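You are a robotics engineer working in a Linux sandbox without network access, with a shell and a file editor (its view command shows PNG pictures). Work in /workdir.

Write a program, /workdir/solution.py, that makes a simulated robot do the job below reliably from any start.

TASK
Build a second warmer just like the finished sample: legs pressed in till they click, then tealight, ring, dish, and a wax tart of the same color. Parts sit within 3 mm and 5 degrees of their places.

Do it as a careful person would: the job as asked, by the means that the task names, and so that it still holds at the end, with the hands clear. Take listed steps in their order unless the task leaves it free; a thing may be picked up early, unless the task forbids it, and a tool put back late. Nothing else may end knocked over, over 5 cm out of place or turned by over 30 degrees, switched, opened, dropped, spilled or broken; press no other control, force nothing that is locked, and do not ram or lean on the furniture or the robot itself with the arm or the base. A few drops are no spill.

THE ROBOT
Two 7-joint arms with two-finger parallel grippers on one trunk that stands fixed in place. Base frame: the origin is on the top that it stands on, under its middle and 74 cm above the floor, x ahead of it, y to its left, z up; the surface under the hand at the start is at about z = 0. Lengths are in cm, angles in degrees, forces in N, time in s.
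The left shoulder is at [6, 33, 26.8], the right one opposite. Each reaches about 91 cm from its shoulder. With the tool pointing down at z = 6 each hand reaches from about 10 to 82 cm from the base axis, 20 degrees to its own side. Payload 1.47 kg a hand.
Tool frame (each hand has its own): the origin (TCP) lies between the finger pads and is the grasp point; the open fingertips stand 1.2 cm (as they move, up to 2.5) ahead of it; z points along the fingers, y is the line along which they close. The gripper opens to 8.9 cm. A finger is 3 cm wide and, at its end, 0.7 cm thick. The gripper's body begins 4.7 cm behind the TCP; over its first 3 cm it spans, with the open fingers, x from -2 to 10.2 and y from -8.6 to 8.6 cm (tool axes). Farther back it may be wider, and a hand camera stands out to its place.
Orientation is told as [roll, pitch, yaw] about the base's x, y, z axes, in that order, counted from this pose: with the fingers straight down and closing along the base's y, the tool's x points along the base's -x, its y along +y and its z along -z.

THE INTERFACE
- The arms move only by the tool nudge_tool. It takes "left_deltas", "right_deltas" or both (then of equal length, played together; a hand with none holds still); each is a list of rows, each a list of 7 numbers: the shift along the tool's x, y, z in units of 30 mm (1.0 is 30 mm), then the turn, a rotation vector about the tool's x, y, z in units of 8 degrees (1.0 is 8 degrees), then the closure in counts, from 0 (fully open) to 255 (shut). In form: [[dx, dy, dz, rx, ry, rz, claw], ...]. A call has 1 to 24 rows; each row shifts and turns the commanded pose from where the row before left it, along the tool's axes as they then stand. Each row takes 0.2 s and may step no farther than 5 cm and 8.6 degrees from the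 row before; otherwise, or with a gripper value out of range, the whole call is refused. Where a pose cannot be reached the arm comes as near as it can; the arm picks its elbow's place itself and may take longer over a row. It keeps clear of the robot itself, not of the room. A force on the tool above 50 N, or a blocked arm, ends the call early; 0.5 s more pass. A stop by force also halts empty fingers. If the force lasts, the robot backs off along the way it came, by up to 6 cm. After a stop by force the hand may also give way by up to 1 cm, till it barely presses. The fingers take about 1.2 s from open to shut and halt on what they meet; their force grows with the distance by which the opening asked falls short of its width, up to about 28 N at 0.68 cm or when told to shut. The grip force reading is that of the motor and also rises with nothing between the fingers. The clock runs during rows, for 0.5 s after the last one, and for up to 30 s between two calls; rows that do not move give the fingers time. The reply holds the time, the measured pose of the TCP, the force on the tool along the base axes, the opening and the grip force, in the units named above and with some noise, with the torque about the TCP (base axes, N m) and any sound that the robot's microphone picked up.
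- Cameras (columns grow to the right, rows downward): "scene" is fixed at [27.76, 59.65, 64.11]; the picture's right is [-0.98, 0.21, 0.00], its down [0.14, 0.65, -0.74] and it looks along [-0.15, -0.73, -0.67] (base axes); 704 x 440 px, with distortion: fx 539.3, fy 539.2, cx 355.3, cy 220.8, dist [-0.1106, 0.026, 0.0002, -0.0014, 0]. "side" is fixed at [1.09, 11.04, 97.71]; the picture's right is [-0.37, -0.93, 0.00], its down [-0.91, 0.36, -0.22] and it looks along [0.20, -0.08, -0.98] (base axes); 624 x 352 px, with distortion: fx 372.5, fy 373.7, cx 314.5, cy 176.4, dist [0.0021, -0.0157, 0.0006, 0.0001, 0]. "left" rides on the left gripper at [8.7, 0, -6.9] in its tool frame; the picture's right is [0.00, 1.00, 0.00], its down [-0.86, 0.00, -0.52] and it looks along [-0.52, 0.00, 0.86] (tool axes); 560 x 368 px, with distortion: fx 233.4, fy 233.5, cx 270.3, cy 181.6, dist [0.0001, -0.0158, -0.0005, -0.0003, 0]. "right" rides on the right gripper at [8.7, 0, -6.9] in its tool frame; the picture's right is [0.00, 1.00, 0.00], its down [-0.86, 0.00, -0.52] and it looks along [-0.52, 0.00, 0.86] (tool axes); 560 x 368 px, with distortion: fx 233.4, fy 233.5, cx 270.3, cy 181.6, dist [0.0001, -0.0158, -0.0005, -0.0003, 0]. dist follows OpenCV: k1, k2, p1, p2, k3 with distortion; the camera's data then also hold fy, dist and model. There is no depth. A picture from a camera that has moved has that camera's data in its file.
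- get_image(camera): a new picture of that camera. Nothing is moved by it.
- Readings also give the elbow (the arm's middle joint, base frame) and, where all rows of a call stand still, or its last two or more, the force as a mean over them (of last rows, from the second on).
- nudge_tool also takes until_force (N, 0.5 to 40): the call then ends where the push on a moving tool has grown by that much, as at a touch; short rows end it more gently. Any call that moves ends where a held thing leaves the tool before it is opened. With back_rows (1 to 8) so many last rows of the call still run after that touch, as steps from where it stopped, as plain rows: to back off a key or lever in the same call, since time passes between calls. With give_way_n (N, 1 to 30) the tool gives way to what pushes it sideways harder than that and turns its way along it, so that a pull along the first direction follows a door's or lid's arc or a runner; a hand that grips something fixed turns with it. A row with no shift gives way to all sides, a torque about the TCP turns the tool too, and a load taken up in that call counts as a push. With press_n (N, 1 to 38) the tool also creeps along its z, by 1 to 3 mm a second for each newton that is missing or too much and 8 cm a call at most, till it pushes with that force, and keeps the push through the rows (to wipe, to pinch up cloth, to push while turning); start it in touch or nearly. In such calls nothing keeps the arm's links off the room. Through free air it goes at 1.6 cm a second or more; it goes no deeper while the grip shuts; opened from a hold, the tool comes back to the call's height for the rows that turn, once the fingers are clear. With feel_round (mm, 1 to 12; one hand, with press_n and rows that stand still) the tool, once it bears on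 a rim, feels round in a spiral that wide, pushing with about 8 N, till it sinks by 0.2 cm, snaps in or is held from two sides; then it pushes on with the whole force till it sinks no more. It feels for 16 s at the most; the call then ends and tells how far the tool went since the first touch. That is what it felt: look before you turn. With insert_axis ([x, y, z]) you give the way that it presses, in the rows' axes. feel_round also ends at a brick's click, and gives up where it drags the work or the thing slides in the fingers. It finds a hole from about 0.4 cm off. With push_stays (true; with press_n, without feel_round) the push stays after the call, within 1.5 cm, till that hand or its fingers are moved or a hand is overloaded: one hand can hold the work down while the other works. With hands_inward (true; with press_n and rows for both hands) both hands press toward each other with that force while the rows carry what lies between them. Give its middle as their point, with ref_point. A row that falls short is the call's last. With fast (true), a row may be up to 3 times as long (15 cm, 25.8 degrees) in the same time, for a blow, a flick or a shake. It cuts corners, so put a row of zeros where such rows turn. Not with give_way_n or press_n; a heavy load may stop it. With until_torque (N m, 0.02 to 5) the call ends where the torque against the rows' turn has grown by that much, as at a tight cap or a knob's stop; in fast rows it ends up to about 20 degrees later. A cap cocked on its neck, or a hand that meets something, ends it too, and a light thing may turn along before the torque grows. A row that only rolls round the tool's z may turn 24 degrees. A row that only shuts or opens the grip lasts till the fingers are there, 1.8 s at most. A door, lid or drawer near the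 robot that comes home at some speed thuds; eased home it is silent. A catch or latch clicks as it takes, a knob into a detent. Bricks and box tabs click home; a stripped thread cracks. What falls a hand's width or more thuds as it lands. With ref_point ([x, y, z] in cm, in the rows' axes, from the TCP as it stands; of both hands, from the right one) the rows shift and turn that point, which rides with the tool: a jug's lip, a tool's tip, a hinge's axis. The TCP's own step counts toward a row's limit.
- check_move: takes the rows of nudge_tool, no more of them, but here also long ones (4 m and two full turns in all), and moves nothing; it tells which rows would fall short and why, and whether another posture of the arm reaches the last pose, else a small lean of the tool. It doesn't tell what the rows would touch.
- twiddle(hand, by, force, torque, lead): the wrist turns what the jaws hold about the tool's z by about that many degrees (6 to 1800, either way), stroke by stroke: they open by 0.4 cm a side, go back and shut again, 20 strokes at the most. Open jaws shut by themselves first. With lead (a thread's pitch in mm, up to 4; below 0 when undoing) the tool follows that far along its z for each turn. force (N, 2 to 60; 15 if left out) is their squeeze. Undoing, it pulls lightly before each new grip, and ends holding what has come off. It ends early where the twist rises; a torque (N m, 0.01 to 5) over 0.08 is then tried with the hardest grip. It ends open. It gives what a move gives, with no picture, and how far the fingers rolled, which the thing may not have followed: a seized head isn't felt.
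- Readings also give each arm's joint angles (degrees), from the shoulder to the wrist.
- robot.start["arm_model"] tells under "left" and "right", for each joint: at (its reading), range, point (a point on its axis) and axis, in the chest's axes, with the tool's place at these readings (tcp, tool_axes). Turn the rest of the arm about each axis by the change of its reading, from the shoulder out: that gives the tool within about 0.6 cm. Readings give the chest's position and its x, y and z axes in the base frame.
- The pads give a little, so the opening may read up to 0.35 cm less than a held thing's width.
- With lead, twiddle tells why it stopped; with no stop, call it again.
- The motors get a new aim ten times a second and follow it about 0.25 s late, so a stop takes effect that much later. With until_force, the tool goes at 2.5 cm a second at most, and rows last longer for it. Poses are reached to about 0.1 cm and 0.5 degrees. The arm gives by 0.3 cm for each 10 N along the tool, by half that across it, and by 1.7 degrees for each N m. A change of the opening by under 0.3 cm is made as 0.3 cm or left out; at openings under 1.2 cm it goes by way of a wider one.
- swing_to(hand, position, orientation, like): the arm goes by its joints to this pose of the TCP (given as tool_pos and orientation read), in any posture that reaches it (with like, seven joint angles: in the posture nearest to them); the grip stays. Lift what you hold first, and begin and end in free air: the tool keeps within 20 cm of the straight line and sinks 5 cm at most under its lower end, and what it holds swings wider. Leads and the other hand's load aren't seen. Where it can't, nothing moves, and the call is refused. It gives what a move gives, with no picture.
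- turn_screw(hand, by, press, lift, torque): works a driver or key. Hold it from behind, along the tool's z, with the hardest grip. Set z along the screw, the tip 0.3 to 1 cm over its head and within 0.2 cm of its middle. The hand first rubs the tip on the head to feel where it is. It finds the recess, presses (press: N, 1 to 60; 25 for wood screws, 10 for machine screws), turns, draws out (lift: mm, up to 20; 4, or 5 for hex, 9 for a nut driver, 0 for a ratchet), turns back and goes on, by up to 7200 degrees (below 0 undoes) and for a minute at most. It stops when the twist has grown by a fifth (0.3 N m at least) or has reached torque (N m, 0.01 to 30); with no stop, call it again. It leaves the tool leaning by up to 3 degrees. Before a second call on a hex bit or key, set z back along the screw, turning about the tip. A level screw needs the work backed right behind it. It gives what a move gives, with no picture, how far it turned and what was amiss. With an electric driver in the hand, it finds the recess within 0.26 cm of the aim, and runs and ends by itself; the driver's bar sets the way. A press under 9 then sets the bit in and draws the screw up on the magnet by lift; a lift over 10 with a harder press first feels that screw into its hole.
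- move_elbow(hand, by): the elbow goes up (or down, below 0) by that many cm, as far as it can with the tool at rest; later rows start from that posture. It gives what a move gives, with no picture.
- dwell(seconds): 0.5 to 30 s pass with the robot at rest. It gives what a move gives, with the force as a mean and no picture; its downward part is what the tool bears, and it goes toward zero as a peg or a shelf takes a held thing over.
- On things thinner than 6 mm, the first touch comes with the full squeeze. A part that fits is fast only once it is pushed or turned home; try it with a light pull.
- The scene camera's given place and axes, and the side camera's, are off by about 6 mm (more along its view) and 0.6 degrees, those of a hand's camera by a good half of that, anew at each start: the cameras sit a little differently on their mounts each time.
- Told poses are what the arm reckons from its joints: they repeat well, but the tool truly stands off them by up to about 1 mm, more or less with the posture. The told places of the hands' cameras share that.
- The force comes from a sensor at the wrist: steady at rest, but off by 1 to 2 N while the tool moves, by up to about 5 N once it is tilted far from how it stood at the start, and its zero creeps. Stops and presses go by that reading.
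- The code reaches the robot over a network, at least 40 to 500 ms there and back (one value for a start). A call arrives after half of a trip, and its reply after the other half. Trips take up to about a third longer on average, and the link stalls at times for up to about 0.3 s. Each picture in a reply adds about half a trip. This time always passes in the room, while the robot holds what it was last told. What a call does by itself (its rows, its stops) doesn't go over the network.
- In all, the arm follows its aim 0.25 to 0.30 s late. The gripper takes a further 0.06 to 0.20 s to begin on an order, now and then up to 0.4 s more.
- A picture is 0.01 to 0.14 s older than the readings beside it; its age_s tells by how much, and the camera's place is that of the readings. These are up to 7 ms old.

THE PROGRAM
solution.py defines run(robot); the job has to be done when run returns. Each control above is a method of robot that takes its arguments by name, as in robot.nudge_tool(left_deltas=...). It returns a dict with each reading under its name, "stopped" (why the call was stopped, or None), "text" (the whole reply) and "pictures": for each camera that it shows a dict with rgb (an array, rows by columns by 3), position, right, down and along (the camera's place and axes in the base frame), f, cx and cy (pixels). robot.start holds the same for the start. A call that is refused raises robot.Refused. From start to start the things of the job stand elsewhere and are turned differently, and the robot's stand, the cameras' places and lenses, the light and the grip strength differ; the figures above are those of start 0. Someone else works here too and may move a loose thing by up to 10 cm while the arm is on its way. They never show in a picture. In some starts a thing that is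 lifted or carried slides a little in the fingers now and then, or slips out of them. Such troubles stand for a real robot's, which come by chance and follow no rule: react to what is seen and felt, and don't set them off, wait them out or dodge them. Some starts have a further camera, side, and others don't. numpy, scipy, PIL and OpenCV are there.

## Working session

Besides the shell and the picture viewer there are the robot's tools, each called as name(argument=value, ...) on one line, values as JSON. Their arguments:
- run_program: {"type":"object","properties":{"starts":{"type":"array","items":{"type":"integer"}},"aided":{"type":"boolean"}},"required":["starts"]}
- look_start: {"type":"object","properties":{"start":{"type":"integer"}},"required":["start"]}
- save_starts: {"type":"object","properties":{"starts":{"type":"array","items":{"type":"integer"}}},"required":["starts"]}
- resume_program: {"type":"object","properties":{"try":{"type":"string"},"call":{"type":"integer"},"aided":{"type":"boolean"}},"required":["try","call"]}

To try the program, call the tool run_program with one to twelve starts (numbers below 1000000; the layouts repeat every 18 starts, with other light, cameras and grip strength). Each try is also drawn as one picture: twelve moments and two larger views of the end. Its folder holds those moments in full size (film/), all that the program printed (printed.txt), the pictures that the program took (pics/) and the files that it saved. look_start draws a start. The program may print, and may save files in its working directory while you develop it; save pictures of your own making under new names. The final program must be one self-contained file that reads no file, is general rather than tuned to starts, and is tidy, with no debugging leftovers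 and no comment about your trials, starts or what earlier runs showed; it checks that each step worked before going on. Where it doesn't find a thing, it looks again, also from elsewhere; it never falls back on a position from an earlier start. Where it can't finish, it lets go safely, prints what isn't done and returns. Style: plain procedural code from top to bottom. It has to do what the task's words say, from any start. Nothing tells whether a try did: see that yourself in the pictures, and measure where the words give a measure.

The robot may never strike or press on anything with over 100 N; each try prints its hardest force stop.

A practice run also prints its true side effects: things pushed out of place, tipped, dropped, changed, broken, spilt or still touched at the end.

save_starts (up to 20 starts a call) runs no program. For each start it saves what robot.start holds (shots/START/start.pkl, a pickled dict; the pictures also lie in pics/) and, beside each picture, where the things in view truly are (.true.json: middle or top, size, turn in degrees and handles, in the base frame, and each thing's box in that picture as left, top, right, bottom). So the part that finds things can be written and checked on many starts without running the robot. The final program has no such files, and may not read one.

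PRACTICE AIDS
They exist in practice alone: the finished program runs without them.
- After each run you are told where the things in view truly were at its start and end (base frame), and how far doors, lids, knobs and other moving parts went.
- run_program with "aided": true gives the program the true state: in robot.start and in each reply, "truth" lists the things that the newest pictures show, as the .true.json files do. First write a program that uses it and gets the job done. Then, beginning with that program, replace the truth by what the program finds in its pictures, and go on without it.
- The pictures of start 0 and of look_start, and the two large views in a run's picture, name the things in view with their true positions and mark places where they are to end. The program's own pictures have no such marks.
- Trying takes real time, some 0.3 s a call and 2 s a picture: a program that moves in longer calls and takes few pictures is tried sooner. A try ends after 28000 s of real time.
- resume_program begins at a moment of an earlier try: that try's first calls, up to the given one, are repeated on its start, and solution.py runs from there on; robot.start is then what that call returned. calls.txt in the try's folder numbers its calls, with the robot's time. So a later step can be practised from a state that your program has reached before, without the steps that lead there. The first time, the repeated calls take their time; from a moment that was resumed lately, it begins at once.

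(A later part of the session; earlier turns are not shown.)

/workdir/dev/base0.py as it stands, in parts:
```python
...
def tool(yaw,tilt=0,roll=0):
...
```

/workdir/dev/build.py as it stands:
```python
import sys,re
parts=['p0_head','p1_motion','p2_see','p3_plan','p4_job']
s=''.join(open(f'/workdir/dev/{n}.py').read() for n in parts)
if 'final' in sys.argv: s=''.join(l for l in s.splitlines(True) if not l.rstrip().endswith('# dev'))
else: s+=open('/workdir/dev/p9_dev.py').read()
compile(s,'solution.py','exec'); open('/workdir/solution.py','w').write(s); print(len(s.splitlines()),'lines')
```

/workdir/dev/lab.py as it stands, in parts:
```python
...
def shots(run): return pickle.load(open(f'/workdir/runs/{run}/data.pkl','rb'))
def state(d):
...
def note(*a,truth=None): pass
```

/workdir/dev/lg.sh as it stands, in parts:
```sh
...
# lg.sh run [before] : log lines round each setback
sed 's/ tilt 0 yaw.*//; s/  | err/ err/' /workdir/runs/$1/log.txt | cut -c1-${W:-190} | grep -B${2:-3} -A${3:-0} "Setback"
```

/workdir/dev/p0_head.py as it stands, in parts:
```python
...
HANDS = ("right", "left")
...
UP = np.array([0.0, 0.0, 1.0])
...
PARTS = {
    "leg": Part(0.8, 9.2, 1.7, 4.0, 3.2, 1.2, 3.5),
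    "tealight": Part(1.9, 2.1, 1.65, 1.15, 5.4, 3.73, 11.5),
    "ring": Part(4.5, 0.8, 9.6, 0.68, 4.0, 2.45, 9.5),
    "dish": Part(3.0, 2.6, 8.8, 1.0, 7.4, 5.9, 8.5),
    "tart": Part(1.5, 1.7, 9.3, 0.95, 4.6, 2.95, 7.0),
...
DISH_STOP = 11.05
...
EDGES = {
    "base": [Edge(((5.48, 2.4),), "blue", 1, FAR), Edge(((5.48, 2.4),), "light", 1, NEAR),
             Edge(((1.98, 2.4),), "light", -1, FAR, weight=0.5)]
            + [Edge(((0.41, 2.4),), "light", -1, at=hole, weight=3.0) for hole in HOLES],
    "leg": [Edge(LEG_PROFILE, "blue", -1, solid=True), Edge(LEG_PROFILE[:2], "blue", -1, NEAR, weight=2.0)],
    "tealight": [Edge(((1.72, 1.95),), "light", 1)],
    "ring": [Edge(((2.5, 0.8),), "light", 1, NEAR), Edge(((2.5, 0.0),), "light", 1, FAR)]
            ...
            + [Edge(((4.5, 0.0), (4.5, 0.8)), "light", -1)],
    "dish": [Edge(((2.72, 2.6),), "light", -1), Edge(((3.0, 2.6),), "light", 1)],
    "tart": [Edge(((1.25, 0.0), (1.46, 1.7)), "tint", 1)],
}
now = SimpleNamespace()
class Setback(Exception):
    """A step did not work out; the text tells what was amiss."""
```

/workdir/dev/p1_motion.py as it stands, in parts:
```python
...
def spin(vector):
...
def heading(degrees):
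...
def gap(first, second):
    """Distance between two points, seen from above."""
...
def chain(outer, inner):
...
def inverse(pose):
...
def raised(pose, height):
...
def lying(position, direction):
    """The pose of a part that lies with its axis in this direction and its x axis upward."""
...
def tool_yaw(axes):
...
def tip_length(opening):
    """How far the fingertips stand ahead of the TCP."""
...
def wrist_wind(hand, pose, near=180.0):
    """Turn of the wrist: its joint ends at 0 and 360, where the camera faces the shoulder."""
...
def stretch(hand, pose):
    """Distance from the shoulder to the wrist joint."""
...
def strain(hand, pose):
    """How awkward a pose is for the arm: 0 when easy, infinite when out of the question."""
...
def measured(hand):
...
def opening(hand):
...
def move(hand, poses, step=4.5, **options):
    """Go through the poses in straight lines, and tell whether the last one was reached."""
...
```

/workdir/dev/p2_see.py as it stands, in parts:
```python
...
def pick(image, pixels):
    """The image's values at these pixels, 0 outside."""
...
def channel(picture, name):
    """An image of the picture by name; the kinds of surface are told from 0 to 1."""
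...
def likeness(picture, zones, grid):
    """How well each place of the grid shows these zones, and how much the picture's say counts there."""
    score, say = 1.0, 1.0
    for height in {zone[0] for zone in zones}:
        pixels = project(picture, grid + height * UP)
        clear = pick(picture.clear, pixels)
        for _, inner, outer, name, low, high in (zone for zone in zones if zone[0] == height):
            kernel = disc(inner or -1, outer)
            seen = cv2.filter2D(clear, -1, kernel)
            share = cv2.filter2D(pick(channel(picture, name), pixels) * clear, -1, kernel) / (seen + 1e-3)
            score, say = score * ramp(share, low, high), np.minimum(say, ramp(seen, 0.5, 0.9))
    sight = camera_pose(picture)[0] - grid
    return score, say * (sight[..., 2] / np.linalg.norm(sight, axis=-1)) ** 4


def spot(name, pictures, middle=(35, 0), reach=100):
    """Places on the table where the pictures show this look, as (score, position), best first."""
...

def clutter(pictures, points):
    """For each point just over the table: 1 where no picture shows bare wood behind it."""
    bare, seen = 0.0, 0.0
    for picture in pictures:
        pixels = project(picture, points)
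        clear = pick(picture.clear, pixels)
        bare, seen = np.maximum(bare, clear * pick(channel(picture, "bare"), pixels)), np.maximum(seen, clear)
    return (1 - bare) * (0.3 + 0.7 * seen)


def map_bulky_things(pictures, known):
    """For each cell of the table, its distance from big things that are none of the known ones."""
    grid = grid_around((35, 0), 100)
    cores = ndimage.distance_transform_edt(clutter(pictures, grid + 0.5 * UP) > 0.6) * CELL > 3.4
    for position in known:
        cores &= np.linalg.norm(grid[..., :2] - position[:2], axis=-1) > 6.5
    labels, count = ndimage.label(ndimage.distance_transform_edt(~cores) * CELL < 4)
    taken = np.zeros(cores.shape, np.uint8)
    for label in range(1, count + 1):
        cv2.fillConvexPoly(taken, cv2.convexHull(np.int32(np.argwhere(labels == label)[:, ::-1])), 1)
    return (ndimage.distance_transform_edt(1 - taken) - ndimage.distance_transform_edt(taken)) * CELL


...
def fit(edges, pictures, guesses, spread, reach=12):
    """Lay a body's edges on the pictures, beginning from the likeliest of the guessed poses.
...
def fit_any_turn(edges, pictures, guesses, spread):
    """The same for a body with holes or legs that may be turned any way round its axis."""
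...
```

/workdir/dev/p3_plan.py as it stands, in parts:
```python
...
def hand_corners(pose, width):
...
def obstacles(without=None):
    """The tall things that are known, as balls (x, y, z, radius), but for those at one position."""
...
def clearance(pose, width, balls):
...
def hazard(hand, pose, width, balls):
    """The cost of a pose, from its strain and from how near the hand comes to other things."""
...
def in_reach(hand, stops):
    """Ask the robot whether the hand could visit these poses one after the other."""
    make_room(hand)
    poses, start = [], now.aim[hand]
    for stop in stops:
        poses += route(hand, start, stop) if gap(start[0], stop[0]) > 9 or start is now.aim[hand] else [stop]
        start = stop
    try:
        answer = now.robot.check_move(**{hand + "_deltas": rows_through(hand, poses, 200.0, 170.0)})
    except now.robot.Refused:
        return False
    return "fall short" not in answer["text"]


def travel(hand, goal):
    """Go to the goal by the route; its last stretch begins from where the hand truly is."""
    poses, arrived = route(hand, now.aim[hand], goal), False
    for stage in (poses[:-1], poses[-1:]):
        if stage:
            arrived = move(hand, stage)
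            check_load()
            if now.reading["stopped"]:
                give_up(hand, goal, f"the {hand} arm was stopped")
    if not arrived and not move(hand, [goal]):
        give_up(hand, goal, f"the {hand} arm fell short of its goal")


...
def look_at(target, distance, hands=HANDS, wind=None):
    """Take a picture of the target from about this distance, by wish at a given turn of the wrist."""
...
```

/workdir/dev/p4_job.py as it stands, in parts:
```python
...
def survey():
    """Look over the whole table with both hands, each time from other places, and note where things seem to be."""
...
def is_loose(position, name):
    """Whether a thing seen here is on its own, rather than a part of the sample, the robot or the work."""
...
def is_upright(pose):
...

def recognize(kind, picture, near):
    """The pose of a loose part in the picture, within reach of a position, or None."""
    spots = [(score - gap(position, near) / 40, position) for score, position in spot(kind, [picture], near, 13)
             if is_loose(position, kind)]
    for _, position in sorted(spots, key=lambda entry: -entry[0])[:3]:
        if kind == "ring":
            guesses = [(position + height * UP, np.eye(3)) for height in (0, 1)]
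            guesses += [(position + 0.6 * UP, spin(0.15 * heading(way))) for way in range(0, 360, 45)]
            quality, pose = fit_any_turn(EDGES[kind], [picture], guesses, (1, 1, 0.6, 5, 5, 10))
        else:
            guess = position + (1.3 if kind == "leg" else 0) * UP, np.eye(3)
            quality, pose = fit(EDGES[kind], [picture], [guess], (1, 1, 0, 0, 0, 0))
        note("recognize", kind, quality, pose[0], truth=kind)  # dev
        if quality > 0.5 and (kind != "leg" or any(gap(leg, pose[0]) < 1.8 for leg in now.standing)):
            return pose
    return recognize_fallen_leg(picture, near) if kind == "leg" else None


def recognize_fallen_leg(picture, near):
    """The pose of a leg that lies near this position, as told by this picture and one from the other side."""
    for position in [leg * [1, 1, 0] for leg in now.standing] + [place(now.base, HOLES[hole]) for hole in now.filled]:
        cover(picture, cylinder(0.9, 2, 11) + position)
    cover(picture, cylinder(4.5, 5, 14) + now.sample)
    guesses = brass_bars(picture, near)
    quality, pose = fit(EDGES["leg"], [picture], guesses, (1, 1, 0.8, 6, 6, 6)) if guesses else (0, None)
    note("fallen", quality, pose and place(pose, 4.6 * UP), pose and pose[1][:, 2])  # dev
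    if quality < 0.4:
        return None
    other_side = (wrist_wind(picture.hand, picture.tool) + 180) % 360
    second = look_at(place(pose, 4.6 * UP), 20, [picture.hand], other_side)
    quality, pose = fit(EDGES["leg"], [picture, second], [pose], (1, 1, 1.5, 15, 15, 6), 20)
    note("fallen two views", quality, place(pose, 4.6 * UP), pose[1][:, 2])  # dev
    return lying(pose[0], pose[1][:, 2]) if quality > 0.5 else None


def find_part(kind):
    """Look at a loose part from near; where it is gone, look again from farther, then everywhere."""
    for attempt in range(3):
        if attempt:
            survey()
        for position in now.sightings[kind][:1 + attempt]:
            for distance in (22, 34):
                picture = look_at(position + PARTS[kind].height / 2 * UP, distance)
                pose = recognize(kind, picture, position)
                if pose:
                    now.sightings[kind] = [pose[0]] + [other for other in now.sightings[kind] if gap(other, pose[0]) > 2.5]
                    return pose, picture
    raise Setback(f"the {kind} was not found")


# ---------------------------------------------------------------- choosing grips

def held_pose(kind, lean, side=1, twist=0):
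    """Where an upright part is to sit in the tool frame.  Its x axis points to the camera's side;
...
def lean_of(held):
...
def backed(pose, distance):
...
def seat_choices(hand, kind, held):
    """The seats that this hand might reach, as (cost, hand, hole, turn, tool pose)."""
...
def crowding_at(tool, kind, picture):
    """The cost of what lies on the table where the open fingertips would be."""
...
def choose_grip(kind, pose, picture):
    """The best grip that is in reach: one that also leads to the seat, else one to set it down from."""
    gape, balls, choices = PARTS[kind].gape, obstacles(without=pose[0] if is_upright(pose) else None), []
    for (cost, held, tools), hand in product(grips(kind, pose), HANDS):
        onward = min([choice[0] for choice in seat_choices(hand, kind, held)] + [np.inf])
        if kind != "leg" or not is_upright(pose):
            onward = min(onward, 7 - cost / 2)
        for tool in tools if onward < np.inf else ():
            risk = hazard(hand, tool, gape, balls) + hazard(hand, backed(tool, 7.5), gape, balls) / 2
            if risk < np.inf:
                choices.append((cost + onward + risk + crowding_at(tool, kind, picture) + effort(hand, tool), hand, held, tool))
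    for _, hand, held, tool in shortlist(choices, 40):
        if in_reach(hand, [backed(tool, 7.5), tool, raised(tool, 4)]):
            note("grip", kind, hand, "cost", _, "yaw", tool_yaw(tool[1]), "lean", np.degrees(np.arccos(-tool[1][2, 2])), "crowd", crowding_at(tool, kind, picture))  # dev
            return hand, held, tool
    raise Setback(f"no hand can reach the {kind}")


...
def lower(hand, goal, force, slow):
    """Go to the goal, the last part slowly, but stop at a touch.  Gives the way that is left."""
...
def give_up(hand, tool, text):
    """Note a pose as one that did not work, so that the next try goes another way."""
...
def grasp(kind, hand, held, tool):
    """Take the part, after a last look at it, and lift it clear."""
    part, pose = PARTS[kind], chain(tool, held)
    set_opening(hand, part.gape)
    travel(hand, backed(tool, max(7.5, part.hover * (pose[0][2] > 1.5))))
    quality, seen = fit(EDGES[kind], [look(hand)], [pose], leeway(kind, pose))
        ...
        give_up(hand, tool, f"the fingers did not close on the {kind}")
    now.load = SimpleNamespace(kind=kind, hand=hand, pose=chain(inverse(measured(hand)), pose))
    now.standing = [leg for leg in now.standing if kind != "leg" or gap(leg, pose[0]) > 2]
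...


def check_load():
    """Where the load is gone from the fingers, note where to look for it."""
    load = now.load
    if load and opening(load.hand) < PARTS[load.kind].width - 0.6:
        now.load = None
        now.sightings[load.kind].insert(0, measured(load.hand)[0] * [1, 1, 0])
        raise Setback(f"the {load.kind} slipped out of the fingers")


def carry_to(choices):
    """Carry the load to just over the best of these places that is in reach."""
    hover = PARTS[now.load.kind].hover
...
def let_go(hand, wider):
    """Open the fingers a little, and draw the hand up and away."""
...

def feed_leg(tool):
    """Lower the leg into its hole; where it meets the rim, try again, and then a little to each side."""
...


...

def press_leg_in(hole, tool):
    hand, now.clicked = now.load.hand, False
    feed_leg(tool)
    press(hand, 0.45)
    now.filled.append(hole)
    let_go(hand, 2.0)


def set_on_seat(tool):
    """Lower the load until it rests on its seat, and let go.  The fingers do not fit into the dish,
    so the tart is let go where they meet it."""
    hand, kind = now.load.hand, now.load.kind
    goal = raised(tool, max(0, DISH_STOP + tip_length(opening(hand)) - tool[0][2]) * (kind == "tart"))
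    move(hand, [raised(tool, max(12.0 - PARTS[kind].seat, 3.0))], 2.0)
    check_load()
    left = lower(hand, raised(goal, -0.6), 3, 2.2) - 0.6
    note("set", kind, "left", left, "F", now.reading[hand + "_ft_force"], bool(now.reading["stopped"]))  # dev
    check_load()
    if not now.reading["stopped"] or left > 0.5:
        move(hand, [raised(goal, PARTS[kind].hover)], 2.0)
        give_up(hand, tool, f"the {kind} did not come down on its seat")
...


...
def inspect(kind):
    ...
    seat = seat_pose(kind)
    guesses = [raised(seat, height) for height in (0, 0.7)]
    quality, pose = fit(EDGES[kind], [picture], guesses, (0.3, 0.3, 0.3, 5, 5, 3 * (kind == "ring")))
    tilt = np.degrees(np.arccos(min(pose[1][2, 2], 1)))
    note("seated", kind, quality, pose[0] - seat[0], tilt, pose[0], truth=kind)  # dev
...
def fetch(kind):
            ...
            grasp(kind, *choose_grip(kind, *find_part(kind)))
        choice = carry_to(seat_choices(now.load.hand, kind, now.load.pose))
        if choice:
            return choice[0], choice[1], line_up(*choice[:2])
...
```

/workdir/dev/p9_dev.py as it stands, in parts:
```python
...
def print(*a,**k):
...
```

```bash
cd /workdir; cat > dev/ed.py <<'E'
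P0,P1,P2,P3,P4,P9=[f'/workdir/dev/{n}.py' for n in ('p0_head','p1_motion','p2_see','p3_plan','p4_job','p9_dev')]
def sub(p,a,b,n=1):
    s=open(p).read(); assert a in s,(p,a); open(p,'w').write(s.replace(a,b) if n==0 else s.replace(a,b,n))
def redef(p,name,new):
    "replace one top-level function"
    import re
    s=open(p).read(); m=re.search(r'^def '+name+r'\(.*?(?=^\S|\Z)',s,re.S|re.M) 
    a=s.index('def '+name+'('); rest=s[a:]; m=re.search(r'\n\n\n(?=\S)',rest); b=a+m.start()+1 if m else len(s)
    open(p,'w').write(s[:a]+(new.strip('\n')+'\n' if new.strip() else '')+(s[b:] if new.strip() else s[b+2:]))
E
python3 - <<'E'
import sys; sys.path.insert(0,'/workdir/dev')
from ed import *
sub(P0,"((1.72, 1.95),)","((1.69, 1.95),)"); sub(P0,"((2.72, 2.6),)","((2.69, 2.6),)"); sub(P0,"((1.25, 0.0), (1.46, 1.7))","((1.215, 0.0), (1.425, 1.7))")
sub(P2,"def clutter(pictures, points):",'def clutter(pictures, points, name="bare"):')
sub(P2,'pick(channel(picture, "bare"), pixels)','pick(channel(picture, name), pixels)')
sub(P2,"clutter(pictures, grid + 0.5 * UP) > 0.6",'clutter(pictures, grid + 0.5 * UP, "wood") > 0.6')
redef(P4,'recognize','''
def recognize(kind, picture, near):
    """The pose of a loose part in the picture, within reach of a position, or None."""
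    spots = [(score - gap(position, near) / 40, position) for score, position in spot(kind, [picture], near, 13)
             if is_loose(position, kind)]
    for _, position in sorted(spots, key=lambda entry: -entry[0])[:3]:
        if kind == "ring":
            guesses = [(position + height * UP, np.eye(3)) for height in (0, 1)]
            guesses += [(position + 0.6 * UP, spin(0.15 * heading(way))) for way in range(0, 360, 45)]
            quality, pose = fit_any_turn(EDGES[kind], [picture], guesses, (1, 1, 0.6, 5, 5, 10))
        else:
            guess = position + (1.3 if kind == "leg" else 0) * UP, np.eye(3)
            quality, pose = fit(EDGES[kind], [picture], [guess], (1, 1, 0, 0, 0, 0))
        note("recognize", kind, quality, pose[0], truth=kind)  # dev
        if quality > (0.65 if kind == "leg" else 0.5):
            return pose
    return None
''')
redef(P4,'find_part','''
def find_part(kind):
    """Look at a loose part from near; where it is gone, look again from farther, then everywhere."""
    for attempt in range(3):
        if attempt:
            survey()
        for position, distance in product(now.sightings[kind][:1 + attempt], (22, 34)):
            picture = look_at(position + PARTS[kind].height / 2 * UP, distance)
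            pose = recognize(kind, picture, position)
            if kind == "leg" and not pose:
                pose = recognize_fallen_leg(picture, position)
            elif kind == "leg" and all(gap(leg, pose[0]) > 1.8 for leg in now.standing) and not attempt:
                break  # The block has been moved, and the other legs with it.
            if pose:
                now.sightings[kind] = [pose[0]] + [other for other in now.sightings[kind] if gap(other, pose[0]) > 2.5]
                return pose, picture
    raise Setback(f"the {kind} was not found")
''')
sub(P4,"return lying(pose[0], pose[1][:, 2]) if quality > 0.5 else None","return lying(pose[0], pose[1][:, 2]) if quality > 0.58 else None")
sub(P4,"now.load = SimpleNamespace(kind=kind, hand=hand, pose=chain(inverse(measured(hand)), pose))","now.load = SimpleNamespace(kind=kind, hand=hand, pose=chain(inverse(measured(hand)), pose), source=pose, awkward=False)")
redef(P4,'check_load','''
def check_load():
    """Where the load is gone from the fingers, note where to look for it."""
    load = now.load
    if load and opening(load.hand) < PARTS[load.kind].width - 0.6:
        now.load, below = None, measured(load.hand)[0] * [1, 1, 0]
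        now.sightings[load.kind].insert(0, below)
        if load.kind == "leg" and is_upright(load.source) and gap(below, load.source[0]) < 3:
            now.standing.append(load.source[0])
        raise Setback(f"the {load.kind} slipped out of the fingers")
''')
redef(P4,'feed_leg','''
def feel_in(tool):
    """Lower the load until it rests in its seat; where it meets a rim first, try a little to each side."""
    hand, kind = now.load.hand, now.load.kind
    for radius, way in [(0, 0)] + list(product((0.13, 0.26), (0, 180, 90, 270))):
        goal = tool[0] + radius * heading(tool_yaw(tool[1]) + way), tool[1]
        move(hand, [raised(goal, 1.6)], 0.6, until_force=4)
        left = lower(hand, raised(goal, -0.6), 3, 2.2) - 0.6
        note("feel", kind, radius, way, "left", left, bool(now.reading["stopped"]), "off", (measured(hand)[0] - goal[0])[:2])  # dev
        check_load()
        if not now.reading["stopped"] or left > 2:
            break
        if left < 0.42 or now.clicked:
            return
        move(hand, [raised(now.aim[hand], 0.8)], 0.4)
    move(hand, [raised(now.aim[hand], PARTS[kind].hover)], 2.0)
    now.load.awkward = kind == "tealight"
    give_up(hand, tool, f"the {kind} did not go into its seat")
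''')
redef(P4,'press_leg_in','''
def press_leg_in(hole, tool):
    hand = now.load.hand
    feel_in(tool)
    press(hand, 0.45)
    now.filled.append(hole)
    let_go(hand, 2.0)
''')
redef(P4,'set_on_seat','''
def set_on_seat(tool):
    """Lower the load onto its seat and let go.  The fingers do not fit into the dish, so the tart is
    let go just over where they meet it."""
    hand, kind = now.load.hand, now.load.kind
    short = max(0, DISH_STOP + tip_length(opening(hand)) - tool[0][2]) * (kind == "tart")
    move(hand, [raised(tool, max(12.0 - PARTS[kind].seat, 3.5))], 2.0)
    check_load()
    feel_in(raised(tool, short))
    move(hand, [raised(now.aim[hand], 0.35 if short else 0.05)], 0.2)
    let_go(hand, 0.7)
''')
sub(P4,'''    guesses = [raised(seat, height) for height in (0, 0.7)]
    quality, pose = fit(EDGES[kind], [picture], guesses, (0.3, 0.3, 0.3, 5, 5, 3 * (kind == "ring")))
''','''    quality, pose = fit(EDGES[kind], [picture], [seat], (0.3, 0.3, 0.1, 5, 5, 3 * (kind == "ring")))
''')
sub(P4,'''        choice = carry_to(seat_choices(now.load.hand, kind, now.load.pose))
''','''        now.clicked = False
        choice = not now.load.awkward and carry_to(seat_choices(now.load.hand, kind, now.load.pose))
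''')
sub(P4,"np.degrees(np.arccos(-tool[1][2, 2]))","lean_of((0, tool[1]))")
sub(P3,'''    return "fall short" not in answer["text"]''','''    vnote("check", hand, stops[0][0], tool_yaw(stops[0][1]), [round(p[0][2]) for p in poses], answer["text"][:260])  # dev
    return "fall short" not in answer["text"]''')
open(P9,'a').write('''def vnote(*a):
    with open('moves.txt','a') as f: _print(f"{now.reading['t']:.1f}",*[np.round(x,1) if isinstance(x,(float,np.ndarray)) else x for x in a],file=f)
''')
E
python3 dev/build.py; cat > dev/end.py <<'E'
"summary of runs from their logs"
import sys,glob,re,pickle,numpy as np
for path in sorted(glob.glob(f'/workdir/runs/{sys.argv[1]}_start*'),key=lambda p:int(p.split('start')[1])):
    L=open(path+'/log.txt').read().splitlines()
    feel={}
    for l in L:
        w=l.split()
        if w[2]=='feel': feel[w[3]]=feel.get(w[3],0)+1
    grips=[f"{w[3][:3]}{w[4][0].upper()}{float(w[6]):.0f}" for w in map(str.split,L) if w[2]=='grip']
    seat=[f"{w[3][:3]} q{w[4]} {np.hypot(float(w[5][1:]),float(w[6])):.2f}/{float(w[8]):.0f}" for w in map(str.split,L) if w[2]=='seated']
    press=[f"{float(w[9].strip(']')):.0f}{'' if w[10]=='True' else '!'}" for w in ([x for x in l.replace('F [','F ').split()][:0]+[*l.split()[:7],*l.split()[8:]] for l in L if l.split()[2]=='press')]
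    print(path.split('_')[-1],'surveys',sum(l.split()[2]=='survey' for l in L),'feel',*[f'{k[:3]}{v}' for k,v in feel.items()],'| N',*press,'|',*grips,'|',', '.join(seat))
E
```

```text
1379 lines
```

run_program(starts=[3,8,9,10,11,12], aided=true)

```text
start 3: the program ran to its end; ended at 1075 s after 751 calls; force stops 0; side effects: none; picture: runs/019_start3/film.png
truly, at the start (base frame, cm): warmer base middle [27.5, -9.9, 1.2], turned -90.0 degrees; tall tealight middle [12.2, -13.5, 1.1], turned 13.0 degrees; warmer ring middle [35.2, -26.4, 1.4], turned -135.0 degrees; warmer dish middle [6.5, -22.6, 1.3], turned -130.0 degrees; pink wax tart middle [20.5, 1.0, 0.9], turned -171.0 degrees; brass leg middle [37.5, 15.5, 5.9], turned -98.0 degrees; brass leg middle [36.8, 10.6, 5.9], turned -98.0 degrees; brass leg middle [36.1, 5.6, 5.9], turned -98.0 degrees; leaflet middle [55.6, -50.0, 13.3], turned 90.0 degrees; leg block middle [36.8, 10.6, 1.0], turned -98.0 degrees; carousel turntable middle [73.0, -22.0, 10.3], turned 90.0 degrees; sample warmer middle [45.0, -12.0, 7.7], turned -90.0 degrees; green wax tart middle [34.0, -37.0, 0.9], turned -90.0 degrees; ring rest middle [30.6, -26.0, 0.5], turned -108.0 degrees; carousel base middle [81.0, -50.0, 0.9], turned 90.0 degrees; fan wheel middle [89.0, -28.5, 1.4], turned 90.0 degrees
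truly, at the end (base frame, cm): warmer base middle [27.5, -9.9, 1.2], turned -90.0 degrees; tall tealight middle [12.2, -13.5, 1.1], turned 13.0 degrees; warmer ring middle [35.2, -26.4, 1.4], turned -135.0 degrees; warmer dish middle [6.5, -22.6, 1.3], turned -130.0 degrees; pink wax tart middle [20.4, 1.0, 0.9], turned -171.0 degrees; brass leg middle [26.1, 11.8, 0.7], turned 45.0 degrees; brass leg middle [25.7, -13.1, 6.3], turned -127.0 degrees; brass leg middle [31.0, -9.9, 6.4], turned -92.0 degrees; green wax tart middle [34.0, -37.0, 0.9], turned -90.0 degrees
Setback: the leg slipped out of the fingers.
Setback: the leg slipped out of the fingers.
Setback: the leg slipped out of the fingers.
Setback: the leg could not be brought to the warmer.
Setback: the leg could not be brought to the warmer.
Setback: the leg could not be brought to the warmer.
Setback: the leg could not be brought to the warmer.
Setback: the leg could not be brought to the warmer.
Not done: leg 2, leg 3, tealight, ring, dish, tart.

start 8: the program ran to its end; ended at 2091 s after 1454 calls; force stops 0; side effects: none; picture: runs/019_start8/film.png
truly, at the start (base frame, cm): warmer base middle [16.5, -3.7, 1.2], turned -40.0 degrees; tall tealight middle [13.8, 11.5, 1.1], turned -139.0 degrees; warmer ring middle [27.1, -21.0, 1.4], turned 50.0 degrees; warmer dish middle [10.5, -19.3, 1.3], turned 126.0 degrees; pink wax tart middle [31.4, 26.8, 0.9], turned -143.0 degrees; brass leg middle [44.5, 15.8, 5.9], turned -102.0 degrees; brass leg middle [43.4, 10.9, 5.9], turned -102.0 degrees; brass leg middle [42.4, 6.0, 5.9], turned -102.0 degrees; sample warmer middle [45.0, -7.0, 7.7], turned -90.0 degrees; leg block middle [43.4, 10.9, 1.0], turned -102.0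 degrees; green wax tart middle [34.0, -32.0, 0.9], turned -90.0 degrees; ring rest middle [26.5, -22.0, 0.5], turned -90.0 degrees; leaflet middle [55.6, -45.0, 13.3], turned 90.0 degrees; carousel turntable middle [73.0, -17.0, 10.3], turned 90.0 degrees; teal party t-shirt middle [76.4, 28.0, 0.2], its own corners (two of the hem, then the upper outer ends) [[99.5, 44.7, 0.2], [99.5, 11.4, 0.2], [64.9, 2.8, 0.3], [64.9, 53.2, 0.3]], the middle of its top edge [56.1, 28.0, 0.2], 100% lying open
truly, at the end (base frame, cm): warmer base middle [16.5, -3.7, 1.2], turned -40.0 degrees; tall tealight middle [13.8, 11.5, 1.1], turned -139.0 degrees; warmer ring middle [27.1, -21.0, 1.4], turned 50.0 degrees; warmer dish middle [10.5, -19.3, 1.3], turned 126.0 degrees; pink wax tart middle [31.4, 26.8, 0.9], turned -143.0 degrees; brass leg middle [12.9, -3.1, 6.4], turned 180.0 degrees; brass leg middle [17.7, -7.0, 6.3], turned -98.0 degrees; brass leg middle [18.8, -0.9, 6.3], turned -112.0 degrees
Setback: the leg slipped out of the fingers.
Setback: the leg was not found.
Setback: the leg was not found.
Setback: the leg was not found.
Setback: the leg was not found.
Setback: the leg was not found.
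Setback: the leg was not found.
Setback: the leg was not found.
Not done: leg 3, tealight, ring, dish, tart.

start 9: the program ran to its end; ended at 444 s after 283 calls; force stops 0; side effects: wm leg3 is still touched; picture: runs/019_start9/film.png
truly, at the start (base frame, cm): warmer base middle [19.1, 4.6, 1.2], turned -39.0 degrees; tall tealight middle [46.2, 10.4, 1.1], turned 165.0 degrees; warmer ring middle [19.3, -13.5, 1.0], turned 46.0 degrees; warmer dish middle [17.4, -29.9, 1.3], turned -34.0 degrees; pink wax tart middle [24.1, 16.6, 0.9], turned -165.0 degrees; brass leg middle [34.7, 20.4, 5.9], turned -96.0 degrees; brass leg middle [34.1, 15.5, 5.9], turned -96.0 degrees; brass leg middle [33.6, 10.5, 5.9], turned -96.0 degrees; sample warmer middle [45.0, -2.0, 7.7], turned -90.0 degrees; ring rest middle [26.5, -17.0, 0.5], turned -90.0 degrees; green wax tart middle [34.0, -27.0, 0.9], turned -90.0 degrees; carousel turntable middle [73.0, -12.0, 10.3], turned 90.0 degrees; leg block middle [34.1, 15.5, 1.0], turned -96.0 degrees; leaflet middle [55.6, -40.0, 13.3], turned 90.0 degrees
truly, at the end (base frame, cm): warmer base middle [19.1, 4.6, 1.2], turned -39.0 degrees; tall tealight middle [46.2, 10.4, 1.1], turned 165.0 degrees; warmer ring middle [19.3, -13.5, 1.0], turned 46.0 degrees; warmer dish middle [17.4, -29.9, 1.3], turned -34.0 degrees; pink wax tart middle [24.1, 16.6, 0.9], turned -165.0 degrees; brass leg middle [15.6, 5.1, 6.3], turned -149.0 degrees; brass leg middle [20.4, 1.2, 6.3], turned -104.0 degrees; brass leg middle [38.2, 10.6, 19.8], turned -95.0 degrees; leg block middle [34.1, 15.5, 1.0], turned -96.0 degrees; sample warmer middle [45.0, -2.0, 7.7], turned -90.0 degrees; ring rest middle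 [26.5, -17.0, 0.5], turned -90.0 degrees; green wax tart middle [34.0, -27.0, 0.9], turned -90.0 degrees; carousel turntable middle [73.0, -12.0, 10.3], turned 90.0 degrees
Setback: the leg slipped out of the fingers.
Setback: there is no place to set the leg down.
Setback: there is no place to set the leg down.
Setback: there is no place to set the leg down.
Setback: there is no place to set the leg down.
Setback: there is no place to set the leg down.
Setback: there is no place to set the leg down.
Setback: there is no place to set the leg down.
Setback: there is no place to set the leg down.
Setback: there is no place to set the leg down.
Setback: there is no place to set the leg down.
Setback: there is no place to set the leg down.
Setback: there is no place to set the leg down.
Setback: there is no place to set the leg down.
Setback: there is no place to set the leg down.
Setback: there is no place to set the leg down.
Setback: there is no place to set the leg down.
Not done: leg 3, tealight, ring, dish, tart.

start 10: the program ran to its end; ended at 1106 s after 705 calls; force stops 0; side effects: none; picture: runs/019_start10/film.png
truly, at the start (base frame, cm): warmer base middle [22.7, -28.5, 1.2], turned 145.0 degrees; tall tealight middle [25.1, 7.9, 1.1], turned 4.0 degrees; warmer ring middle [14.9, -14.9, 0.4], turned 88.0 degrees; warmer dish middle [9.9, 9.1, 1.3], turned -162.0 degrees; pink wax tart middle [18.9, 18.7, 0.9], turned -1.0 degrees; brass leg middle [37.6, 31.1, 5.9], turned -101.0 degrees; brass leg middle [36.6, 26.2, 5.9], turned -101.0 degrees; brass leg middle [35.6, 21.3, 5.9], turned -101.0 degrees; sample warmer middle [45.0, 3.0, 7.7], turned -90.0 degrees; leaflet middle [55.6, -35.0, 13.3], turned 90.0 degrees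; green wax tart middle [34.0, -22.0, 0.9], turned -90.0 degrees; ring rest middle [26.5, -12.0, 0.5], turned -90.0 degrees; leg block middle [36.6, 26.2, 1.0], turned -101.0 degrees
truly, at the end (base frame, cm): warmer base middle [22.8, -28.5, 1.2], turned 143.0 degrees; tall tealight middle [22.8, -28.5, 2.7], turned -138.0 degrees; warmer ring middle [22.7, -28.5, 10.0], turned 23.0 degrees; warmer dish middle [22.6, -28.5, 10.1], turned 161.0 degrees; pink wax tart middle [22.8, -28.4, 10.2], turned -7.0 degrees; brass leg middle [20.6, -31.4, 6.3], turned 44.0 degrees; brass leg middle [21.3, -25.2, 6.3], turned 117.0 degrees; brass leg middle [26.3, -28.9, 6.3], turned 116.0 degrees
Setback: the leg did not go into its seat.
Setback: the leg did not go into its seat.
Setback: the leg did not go into its seat.
Setback: the fingers did not get round the tealight.
The warmer is built.

start 11: the program ran to its end; ended at 836 s after 543 calls; force stops 0; side effects: none; picture: runs/019_start11/film.png
truly, at the start (base frame, cm): warmer base middle [24.2, -8.1, 1.2], turned 5.0 degrees; tall tealight middle [24.8, 5.4, 1.1], turned -36.0 degrees; warmer ring middle [38.1, -26.7, 0.4], turned 52.0 degrees; warmer dish middle [23.6, -46.9, 1.3], turned 127.0 degrees; pink wax tart middle [52.5, 12.6, 0.9], turned -79.0 degrees; brass leg middle [33.1, 16.3, 5.9], turned -79.0 degrees; brass leg middle [34.0, 11.4, 5.9], turned -79.0 degrees; brass leg middle [35.0, 6.5, 5.9], turned -79.0 degrees; sample warmer middle [45.0, -12.0, 7.7], turned -90.0 degrees; leg block middle [34.0, 11.4, 1.0], turned -79.0 degrees; ring rest middle [26.5, -27.0, 0.5], turned -90.0 degrees; green wax tart middle [34.0, -37.0, 0.9], turned -90.0 degrees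; leaflet middle [55.6, -50.0, 13.3], turned 90.0 degrees; carousel turntable middle [73.0, -22.0, 10.3], turned 90.0 degrees; teal party t-shirt middle [76.4, 23.0, 0.2], its own corners (two of the hem, then the upper outer ends) [[99.5, 39.7, 0.2], [99.5, 6.4, 0.2], [64.9, -2.2, 0.3], [64.9, 48.2, 0.3]], the middle of its top edge [56.1, 23.0, 0.2], 100% lying open
truly, at the end (base frame, cm): warmer base middle [24.2, -8.1, 1.2], turned 5.0 degrees; tall tealight middle [24.3, -8.2, 2.7], turned -16.0 degrees; warmer ring middle [24.2, -8.1, 10.0], turned 125.0 degrees; warmer dish middle [22.0, 16.0, 1.3], turned -111.0 degrees; pink wax tart middle [52.5, 12.6, 0.9], turned -79.0 degrees; brass leg middle [23.9, -4.6, 6.3], turned -45.0 degrees; brass leg middle [21.3, -10.2, 6.3], turned -134.0 degrees; brass leg middle [27.5, -9.7, 6.3], turned -120.0 degrees; green wax tart middle [34.0, -37.0, 0.9], turned -90.0 degrees
Setback: the fingers did not get round the ring.
Setback: the dish did not go into its seat.
Setback: the dish did not go into its seat.
Setback: the dish did not go into its seat.
Setback: the dish did not go into its seat.
Setback: the dish did not go into its seat.
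Setback: the dish did not go into its seat.
Setback: the dish did not go into its seat.
Setback: the dish did not go into its seat.
Not done: dish, tart.

start 12: the program ran to its end; ended at 350 s after 366 calls; force stops 0; side effects: none; picture: runs/019_start12/film.png
truly, at the start (base frame, cm): warmer base middle [16.9, -15.2, 1.2], turned 12.0 degrees; tall tealight middle [21.3, 2.8, 1.1], turned 84.0 degrees; warmer ring middle [22.6, -30.3, 1.1], turned 53.0 degrees; warmer dish middle [14.9, -49.0, 1.3], turned 7.0 degrees; pink wax tart middle [54.4, -6.0, 0.9], turned -179.0 degrees; brass leg middle [32.6, 4.2, 5.9], turned -73.0 degrees; brass leg middle [34.1, -0.6, 5.9], turned -73.0 degrees; brass leg middle [35.6, -5.3, 5.9], turned -73.0 degrees; sample warmer middle [45.0, -17.0, 7.7], turned -90.0 degrees; leg block middle [34.1, -0.6, 1.0], turned -73.0 degrees; leaflet middle [55.6, -55.0, 13.3], turned 90.0 degrees; green wax tart middle [34.0, -42.0, 0.9], turned -90.0 degrees; ring rest middle [26.5, -32.0, 0.5], turned -90.0 degrees; carousel turntable middle [73.0, -27.0, 10.3], turned 90.0 degrees; teal party t-shirt middle [76.4, 18.0, 0.2], its own corners (two of the hem, then the upper outer ends) [[99.5, 34.7, 0.2], [99.5, 1.4, 0.2], [64.9, -7.2, 0.3], [64.9, 43.2, 0.3]], the middle of its top edge [56.1, 18.0, 0.2], 100% lying open
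truly, at the end (base frame, cm): warmer base middle [16.9, -15.3, 1.2], turned 12.0 degrees; tall tealight middle [16.9, -15.3, 2.7], turned 152.0 degrees; warmer ring middle [22.6, -30.3, 1.1], turned 53.0 degrees; warmer dish middle [14.9, -49.0, 1.3], turned 7.0 degrees; pink wax tart middle [54.4, -6.0, 0.9], turned -179.0 degrees; brass leg middle [20.3, -16.4, 6.3], turned -44.0 degrees; brass leg middle [14.2, -17.7, 6.3], turned -91.0 degrees; brass leg middle [16.2, -11.7, 6.3], turned -100.0 degrees; green wax tart middle [34.0, -42.0, 0.9], turned -90.0 degrees; ring rest middle [26.5, -32.0, 0.5], turned -90.0 degrees; leaflet middle [55.6, -55.0, 13.3], turned 90.0 degrees
Setback: no hand can reach the ring.
Setback: no hand can reach the ring.
Setback: no hand can reach the ring.
Setback: no hand can reach the ring.
Setback: no hand can reach the ring.
Setback: no hand can reach the ring.
Setback: no hand can reach the ring.
Setback: no hand can reach the ring.
Not done: ring, dish, tart.
```

```bash
cd /workdir; f(){ sed 's/ tilt 0 yaw.*//; s/  | err/ err/' | cut -c1-150; }; tail -n +5 runs/019_start3/log.txt | f | head -62
```

```text
124 #17 recognize leg 0.93 [36.82 10.57 1.30] err [0.02 -0.03 -0.00]
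124 #17 grip leg right cost 0.22 yaw -105.00 lean 0.00 crowd 0.00 
130 #18 pregrasp leg 0.85 [36.80 10.58 1.30] err [0.00 -0.02 0.00]
143 #19 load leg 0.92 [0.02 -0.05 -0.01] in tool [-0.08 0.04 7.77] [25.62 -13.12 5.25] err [0.02 -0.02 0.05]
143 #19 work 0.93 [27.47 -9.89 0.04] 0.20 err [-0.03 0.01 0.04]
149 #19 feel leg 0 0 left 0.18 True off [0.01 -0.01] 
153 #19 press 4 [-0.01 -0.06 -0.18] F [-0.30 -3.90 11.80] True 
160 #20 recognize leg 0.94 [36.16 5.63 1.30] err [0.06 0.03 -0.00]
160 #20 grip leg right cost 0.04 yaw -135.00 lean 0.00 crowd 0.00 
164 #21 pregrasp leg 0.94 [36.11 5.59 1.30] err [0.01 -0.01 0.00]
176 #21 PRINT Setback: the leg slipped out of the fingers. 
182 #22 fallen 0.52 [27.23 -12.12 1.20] [-0.85 -0.52 -0.01] 
188 #23 fallen two views 0.54 [28.15 -11.64 2.73] [-0.85 -0.52 -0.09] 
194 #24 fallen 0.82 [27.60 -13.13 -0.36] [-0.70 -0.69 -0.19] 
201 #25 fallen two views 0.50 [28.44 -12.33 1.50] [-0.69 -0.68 -0.26] 
252 #33 survey [45.10 -12.10 0.00] [-0.04 0.40] standing 1 base 0.87 [ 27. -10.] ring 0.91 [ 35. -26.] dish 0.71 [  7. -22.] tealight 0.92 [ 12. -13.]
262 #34 recognize leg 0.92 [37.46 15.71 1.30] err [-0.04 0.21 -0.00]
262 #34 grip leg left cost 0.03 yaw -210.00 lean 0.00 crowd 0.00 
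267 #35 pregrasp leg 0.84 [37.44 15.70 1.30] err [-0.06 0.20 0.00]
279 #35 PRINT Setback: the leg slipped out of the fingers. 
284 #36 fallen 0.50 [20.08 -1.69 0.85] [0.89 0.45 0.03] 
290 #37 fallen two views 0.52 [19.32 -2.01 0.77] [0.90 0.43 0.04] 
295 #38 fallen 0.75 [18.79 -2.27 0.72] [-0.90 -0.43 -0.01] 
302 #39 fallen two views 0.79 [18.73 -2.33 0.82] [-0.90 -0.43 -0.05] 
302 #39 grip leg left cost 9.49 yaw -154.41 lean 2.72 crowd 1.89 
306 #40 pregrasp leg 0.76 [22.84 -0.32 1.01] err [4.14 2.08 4.91] tilt 92 yaw 81
314 #40 PRINT Setback: the leg slipped out of the fingers. 
322 #41 fallen 0.77 [19.48 -3.20 0.58] [-0.89 -0.45 0.01] 
329 #42 fallen two views 0.87 [19.51 -3.23 0.69] [-0.90 -0.43 -0.03] 
329 #42 grip leg left cost 9.79 yaw -154.73 lean 1.93 crowd 1.10 
340 #43 pregrasp leg 0.72 [23.61 -1.31 0.84] err [4.11 2.09 4.74] tilt 92 yaw 86
353 #44 load leg 0.59 [-0.01 0.07 0.09] in tool [5.07 -0.10 1.92] [29.23 8.80 4.31] err [3.23 -3.10 4.71] tilt 90 yaw 15
358 #44 set down leg left 0.36 [29.25 8.75 0.70] 
364 #45 fallen 0.75 [25.82 12.15 0.43] [-0.71 0.70 -0.04] 
371 #46 fallen two views 0.86 [25.92 12.05 0.67] [-0.71 0.71 -0.02] 
371 #46 grip leg left cost 7.40 yaw -224.92 lean 1.41 crowd 0.02 
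379 #47 pregrasp leg 0.73 [29.06 8.92 0.69] err [3.06 -2.98 4.59] tilt 92 yaw 16
390 #48 load leg 0.61 [0.08 -0.01 -0.01] in tool [5.21 -0.10 2.02] [29.30 8.65 4.15] err [3.10 -3.05 4.45] tilt 91 yaw 15
396 #48 set down leg left 0.15 [29.25 8.75 0.70] 
402 #49 fallen 0.80 [26.05 11.97 0.47] [-0.70 0.71 -0.05] 
408 #50 fallen two views 0.80 [26.14 11.87 0.68] [-0.70 0.71 -0.05] 
408 #50 grip leg left cost 7.44 yaw -225.31 lean 2.58 crowd 0.02 
416 #51 pregrasp leg 0.74 [29.32 8.64 0.86] err [3.12 -3.06 4.76] tilt 92 yaw 15
427 #52 load leg 0.61 [0.08 0.10 -0.07] in tool [5.13 -0.09 2.11] [29.32 8.88 4.13] err [3.12 -3.02 4.53] tilt 89 yaw 15
432 #52 set down leg left 0.20 [29.25 8.75 0.70] 
438 #53 fallen 0.80 [26.06 12.03 0.55] [-0.71 0.71 -0.05] 
445 #54 fallen two views 0.79 [26.12 11.96 0.62] [-0.71 0.71 -0.04] 
445 #54 grip leg left cost 7.43 yaw -225.12 lean 2.25 crowd 0.04 
453 #55 pregrasp leg 0.69 [29.29 8.78 0.76] err [3.19 -3.02 4.66] tilt 92 yaw 16
464 #56 load leg 0.66 [0.08 0.00 -0.11] in tool [5.18 -0.07 2.26] [29.34 8.73 4.07] err [3.14 -3.07 4.37] tilt 89 yaw 15
469 #56 set down leg left 0.11 [29.25 8.75 0.70] 
473 #56 PRINT Setback: the leg could not be brought to the warmer. 
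478 #57 fallen 0.81 [26.00 12.04 0.44] [-0.70 0.71 -0.06] 
485 #58 fallen two views 0.79 [26.14 11.88 0.69] [-0.70 0.71 -0.03] 
485 #58 grip leg left cost 7.38 yaw -225.42 lean 1.72 crowd 0.01 
492 #59 pregrasp leg 0.72 [29.32 8.63 0.79] err [3.22 -3.07 4.69] tilt 92 yaw 15
502 #60 load leg 0.60 [0.05 0.05 -0.09] in tool [5.09 -0.09 2.08] [29.33 8.81 4.18] err [3.23 -2.99 4.48] tilt 90 yaw 15
508 #60 set down leg left 0.14 [29.25 8.75 0.70] 
514 #61 fallen 0.74 [25.85 12.19 0.37] [-0.70 0.71 -0.05] 
521 #62 fallen two views 0.80 [25.98 12.03 0.63] [-0.70 0.71 -0.05] 
521 #62 grip leg left cost 7.55 yaw -225.71 lean 2.95 crowd 0.04 
529 #63 pregrasp leg 0.72 [29.18 8.75 0.85] err [3.18 -3.05 4.75] tilt 92 yaw 15
```

```bash
cd /workdir; cat >> dev/lab.py <<'E'
def world(run,i,first=0):
    "state of the program at picture i, with the survey that begins at picture `first`"
    D=shots(run); now.overview=[state(d) for d in D[first:first+8]]
    now.sample=spot('sample',now.overview)[0][1]; now.base=D[i]['base']; now.filled=D[first]['filled']
    now.standing=[p for s,p in spot('leg',now.overview) if s>0.3 and is_loose(p,'leg')]
    now.bulk=map_bulky_things(now.overview,[now.sample,now.base[0]])
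    for d in D[:i+1]: now.mount[d['hand']]=d['mount']
    p=state(D[i]); now.parked=set(HANDS)-{p.hand}; now.aim={p.hand:p.tool}; now.calibrated=set(HANDS); return p
E
cat > /tmp/a.py <<'E'
import sys; sys.path.insert(0,'/workdir/dev')
from lab import *
p=world('019_start3',46,26)
pose=lying(np.array([29.1,8.9,.75]),np.array([-.707,.707,-.02]))
for cost,held,tools in grips('leg',pose):
  for hand in HANDS:
    t=tools[0]; b=obstacles()
    print(round(lean_of(held)),hand,'onward',round(min([c[0] for c in seat_choices(hand,'leg',held)]+[np.inf]),2),'haz',round(hazard(hand,t,3.2,b),2),round(hazard(hand,backed(t,7.5),3.2,b),2),'strain',round(strain(hand,t),2),'clear',round(clearance(t,3.2,b),2),'low',hand_corners(t,3.2)[:,2].min().round(2),round(stretch(hand,t)),round(wrist_wind(hand,t)),'crowd',round(crowding_at(t,'leg',p),2))
E
python3 /tmp/a.py; awk '$1>371 && $1<374' runs/019_start3/moves.txt | cut -c1-330
```

```text
35 right onward 0.02 haz 7.85 4.27 strain 0.0 clear 8.75 low 0.14 55 312 crowd 0.0
35 left onward 0.37 haz inf inf strain inf clear 8.75 low 0.14 10 187 crowd 0.0
45 right onward 0.02 haz 7.33 6.42 strain 0.0 clear 8.51 low 0.14 53 310 crowd 0.02
45 left onward 0.35 haz inf inf strain inf clear 8.51 low 0.14 7 185 crowd 0.02
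55 right onward 0.02 haz 4.08 1.53 strain 0.0 clear 8.01 low 0.15 50 307 crowd 0.02
55 left onward 0.33 haz inf inf strain inf clear 8.01 low 0.15 6 183 crowd 0.02
90 right onward inf haz 0.0 0.0 strain 0.0 clear 4.3 low 0.15 42 292 crowd 0.03
90 left onward inf haz 0.0 0.0 strain 0.0 clear 4.3 low 0.15 20 181 crowd 0.03
75 right onward inf haz 0.0 0.0 strain 0.0 clear 6.03 low 0.15 45 300 crowd 0.03
75 left onward inf haz inf inf strain inf clear 6.03 low 0.15 13 182 crowd 0.03
105 right onward inf haz 0.0 0.0 strain 0.0 clear 4.05 low 0.15 40 285 crowd 0.03
105 left onward inf haz 0.0 0.0 strain 0.0 clear 4.05 low 0.15 27 181 crowd 0.03
371.1 left 2 {} [24.24, 12.6, 10.65] [0.1, 0.0, -15.1] F [0.2, 0.0, 0.5] w 2.37  
371.1 check left [25.3 12.6 10.2] -224.9 [16, 16, 16, 16, 10, 3, 7] every row is in reach
372.8 left 1 {} [24.16, 12.61, 10.64] [0.1, -0.1, -15.1] F [0.1, 0.1, 0.6] w 3.28  
```

```bash
cd /workdir; f(){ sed 's/ tilt 0 yaw.*//; s/  | err/ err/' | cut -c1-150; }; echo 9; grep -B1 -A10 -m1 Setback runs/019_start9/log.txt | f; grep "check" runs/019_start9/moves.txt | tail -1 | cut -c1-400;  echo 10; grep -B14 -A3 -m1 Setback runs/019_start10/log.txt | f; echo 11;  grep -B6 -m1 "dish did not" runs/019_start11/log.txt | f; echo 12; grep -B2 -m1 Setback runs/019_start12/log.txt | f; grep check runs/019_start12/moves.txt | tail -3 | cut -c1-400
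```

```text
9
130 #18 pregrasp leg 0.94 [33.62 10.42 1.30] err [0.02 -0.08 0.00]
142 #18 PRINT Setback: the leg slipped out of the fingers. 
146 #19 recognize leg 0.94 [34.12 15.38 1.30] err [0.02 -0.12 -0.00]
146 #19 grip leg right cost 0.21 yaw -105.00 lean 0.00 crowd 0.00 
150 #20 pregrasp leg 0.94 [34.10 15.41 1.30] err [0.00 -0.09 0.00]
163 #21 load leg 0.84 [-0.00 0.02 0.07] in tool [0.05 0.02 7.66] [20.39 1.24 5.23] err [-0.01 -0.06 0.03]
163 #21 work 0.97 [19.13 4.53 -0.03] 50.70 err [0.03 -0.07 -0.03]
170 #21 feel leg 0 0 left 0.21 True off [0.02 0.03] 
174 #21 press 4 [0.09 -0.03 -0.14] F [1.30 -3.70 11.30] True 
182 #22 recognize leg 0.26 [34.90 10.88 1.30] err [-3.30 0.28 4.10] tilt 111 yaw 116
182 #22 fallen 0.48 [37.79 10.44 1.38] [1.00 -0.07 0.05] 
188 #23 fallen two views 0.37 [37.80 10.21 0.56] [1.00 -0.07 0.04] 
424.3 check right [39.4 10.3 10.3] -10.5 [16, 16, 10, 3, 7] every row is in reach
10
59 #7 survey [44.80 2.90 0.00] [-0.01 0.38] standing 3 base 0.95 [ 24. -28.] ring 0.94 [ 15. -15.] dish 0.93 [10.  9.] tealight 0.95 [25.  8.] tart 0.
70 #8 work 0.94 [22.83 -28.21 0.08] 114.31 err [0.13 0.29 0.08]
96 #12 calibrate left 0.92 [-0.06 0.05 0.25 -0.00 0.01 -0.00] [22.84 -28.39 0.00] err [0.14 0.11 0.00]
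128 #16 calibrate right 0.98 [-0.17 0.39 0.33 0.01 0.00 -0.00] [22.78 -28.56 0.00] err [0.08 -0.06 0.00]
133 #17 recognize leg 0.93 [35.64 21.18 1.30] err [0.04 -0.12 -0.00]
133 #17 grip leg right cost 2.16 yaw -120.00 lean 0.00 crowd 0.00 
140 #18 pregrasp leg 0.94 [35.61 21.12 1.30] err [0.01 -0.18 0.00]
154 #19 load leg 0.94 [-0.01 -0.00 -0.12] in tool [-0.01 0.01 7.86] [26.36 -28.93 5.07] err [-0.14 0.07 -0.03] tilt 1 yaw 58
154 #19 work 0.94 [22.67 -28.58 -0.09] 114.66 err [-0.03 -0.08 -0.09]
163 #19 feel leg 0 0 left 0.35 False off [0.03 0.03] 
164 #19 PRINT Setback: the leg did not go into its seat. 
169 #20 load leg 0.85 [-0.01 -0.05 0.07] in tool [-0.05 0.03 7.79] [26.25 -29.03 5.12] err [-0.15 -0.13 0.02] tilt 1 yaw 103
169 #20 work 0.93 [22.71 -28.62 -0.07] 114.59 err [0.01 -0.12 -0.07]
176 #20 feel leg 0 0 left 0.66 True off [0.04 -0.02] 
11
372 #38 feel dish 0.13 90 left 0.73 True off [-0.07 0.05] 
377 #38 feel dish 0.13 270 left 0.62 True off [0.06 0.06] 
381 #38 feel dish 0.26 0 left 1.08 True off [-0.05 0.09] 
386 #38 feel dish 0.26 180 left 0.63 True off [-0.00 0.05] 
391 #38 feel dish 0.26 90 left 1.05 True off [-0.02 0.05] 
396 #38 feel dish 0.26 270 left 0.62 True off [0.07 0.11] 
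399 #38 PRINT Setback: the dish did not go into its seat. 
12
289 #29 seated tealight 0.89 [-0.04 -0.05 -0.01] 1.13 [16.86 -15.45 1.66] err [-0.04 -0.15 0.01]
296 #30 recognize ring 0.85 [22.57 -30.42 0.66] err [-0.03 -0.12 -0.04] tilt 9 yaw 23
296 #30 PRINT Setback: no hand can reach the ring. 
335.7 check left [ 21.4 -27.5  10.8] -6.8 [14, 14, 15, 25, 25, 11, 3, 7] left hand would fall short: row 5, 6, 7, 8 (row 5: the arm would meet the other arm; short by 3.3 cm and 36.0 degrees; no clear posture reaches the last pose from here; it does with the tool turned by [-9.0, 12.0, -1.0] degrees about the base axes)
335.7 check left [ 24.2 -31.1  11.1] -97.2 [15, 15, 11, 4, 8] left hand would fall short: row 2, 3, 4, 5 (row 2: the arm would meet the other arm; short by 1.9 cm and 15.0 degrees; another posture of the arm reaches the last pose)
335.7 check left [ 19.8 -27.7  10.5] 22.8 [14, 14, 15, 25, 25, 11, 3, 7] left hand would fall short: row 5, 6, 7, 8 (row 5: the arm would meet the other arm; short by 6.5 cm and 49.0 degrees; no clear posture reaches the last pose from here; it does with the tool turned by [-12.0, 28.0, -1.0] degrees about the base axes)
```

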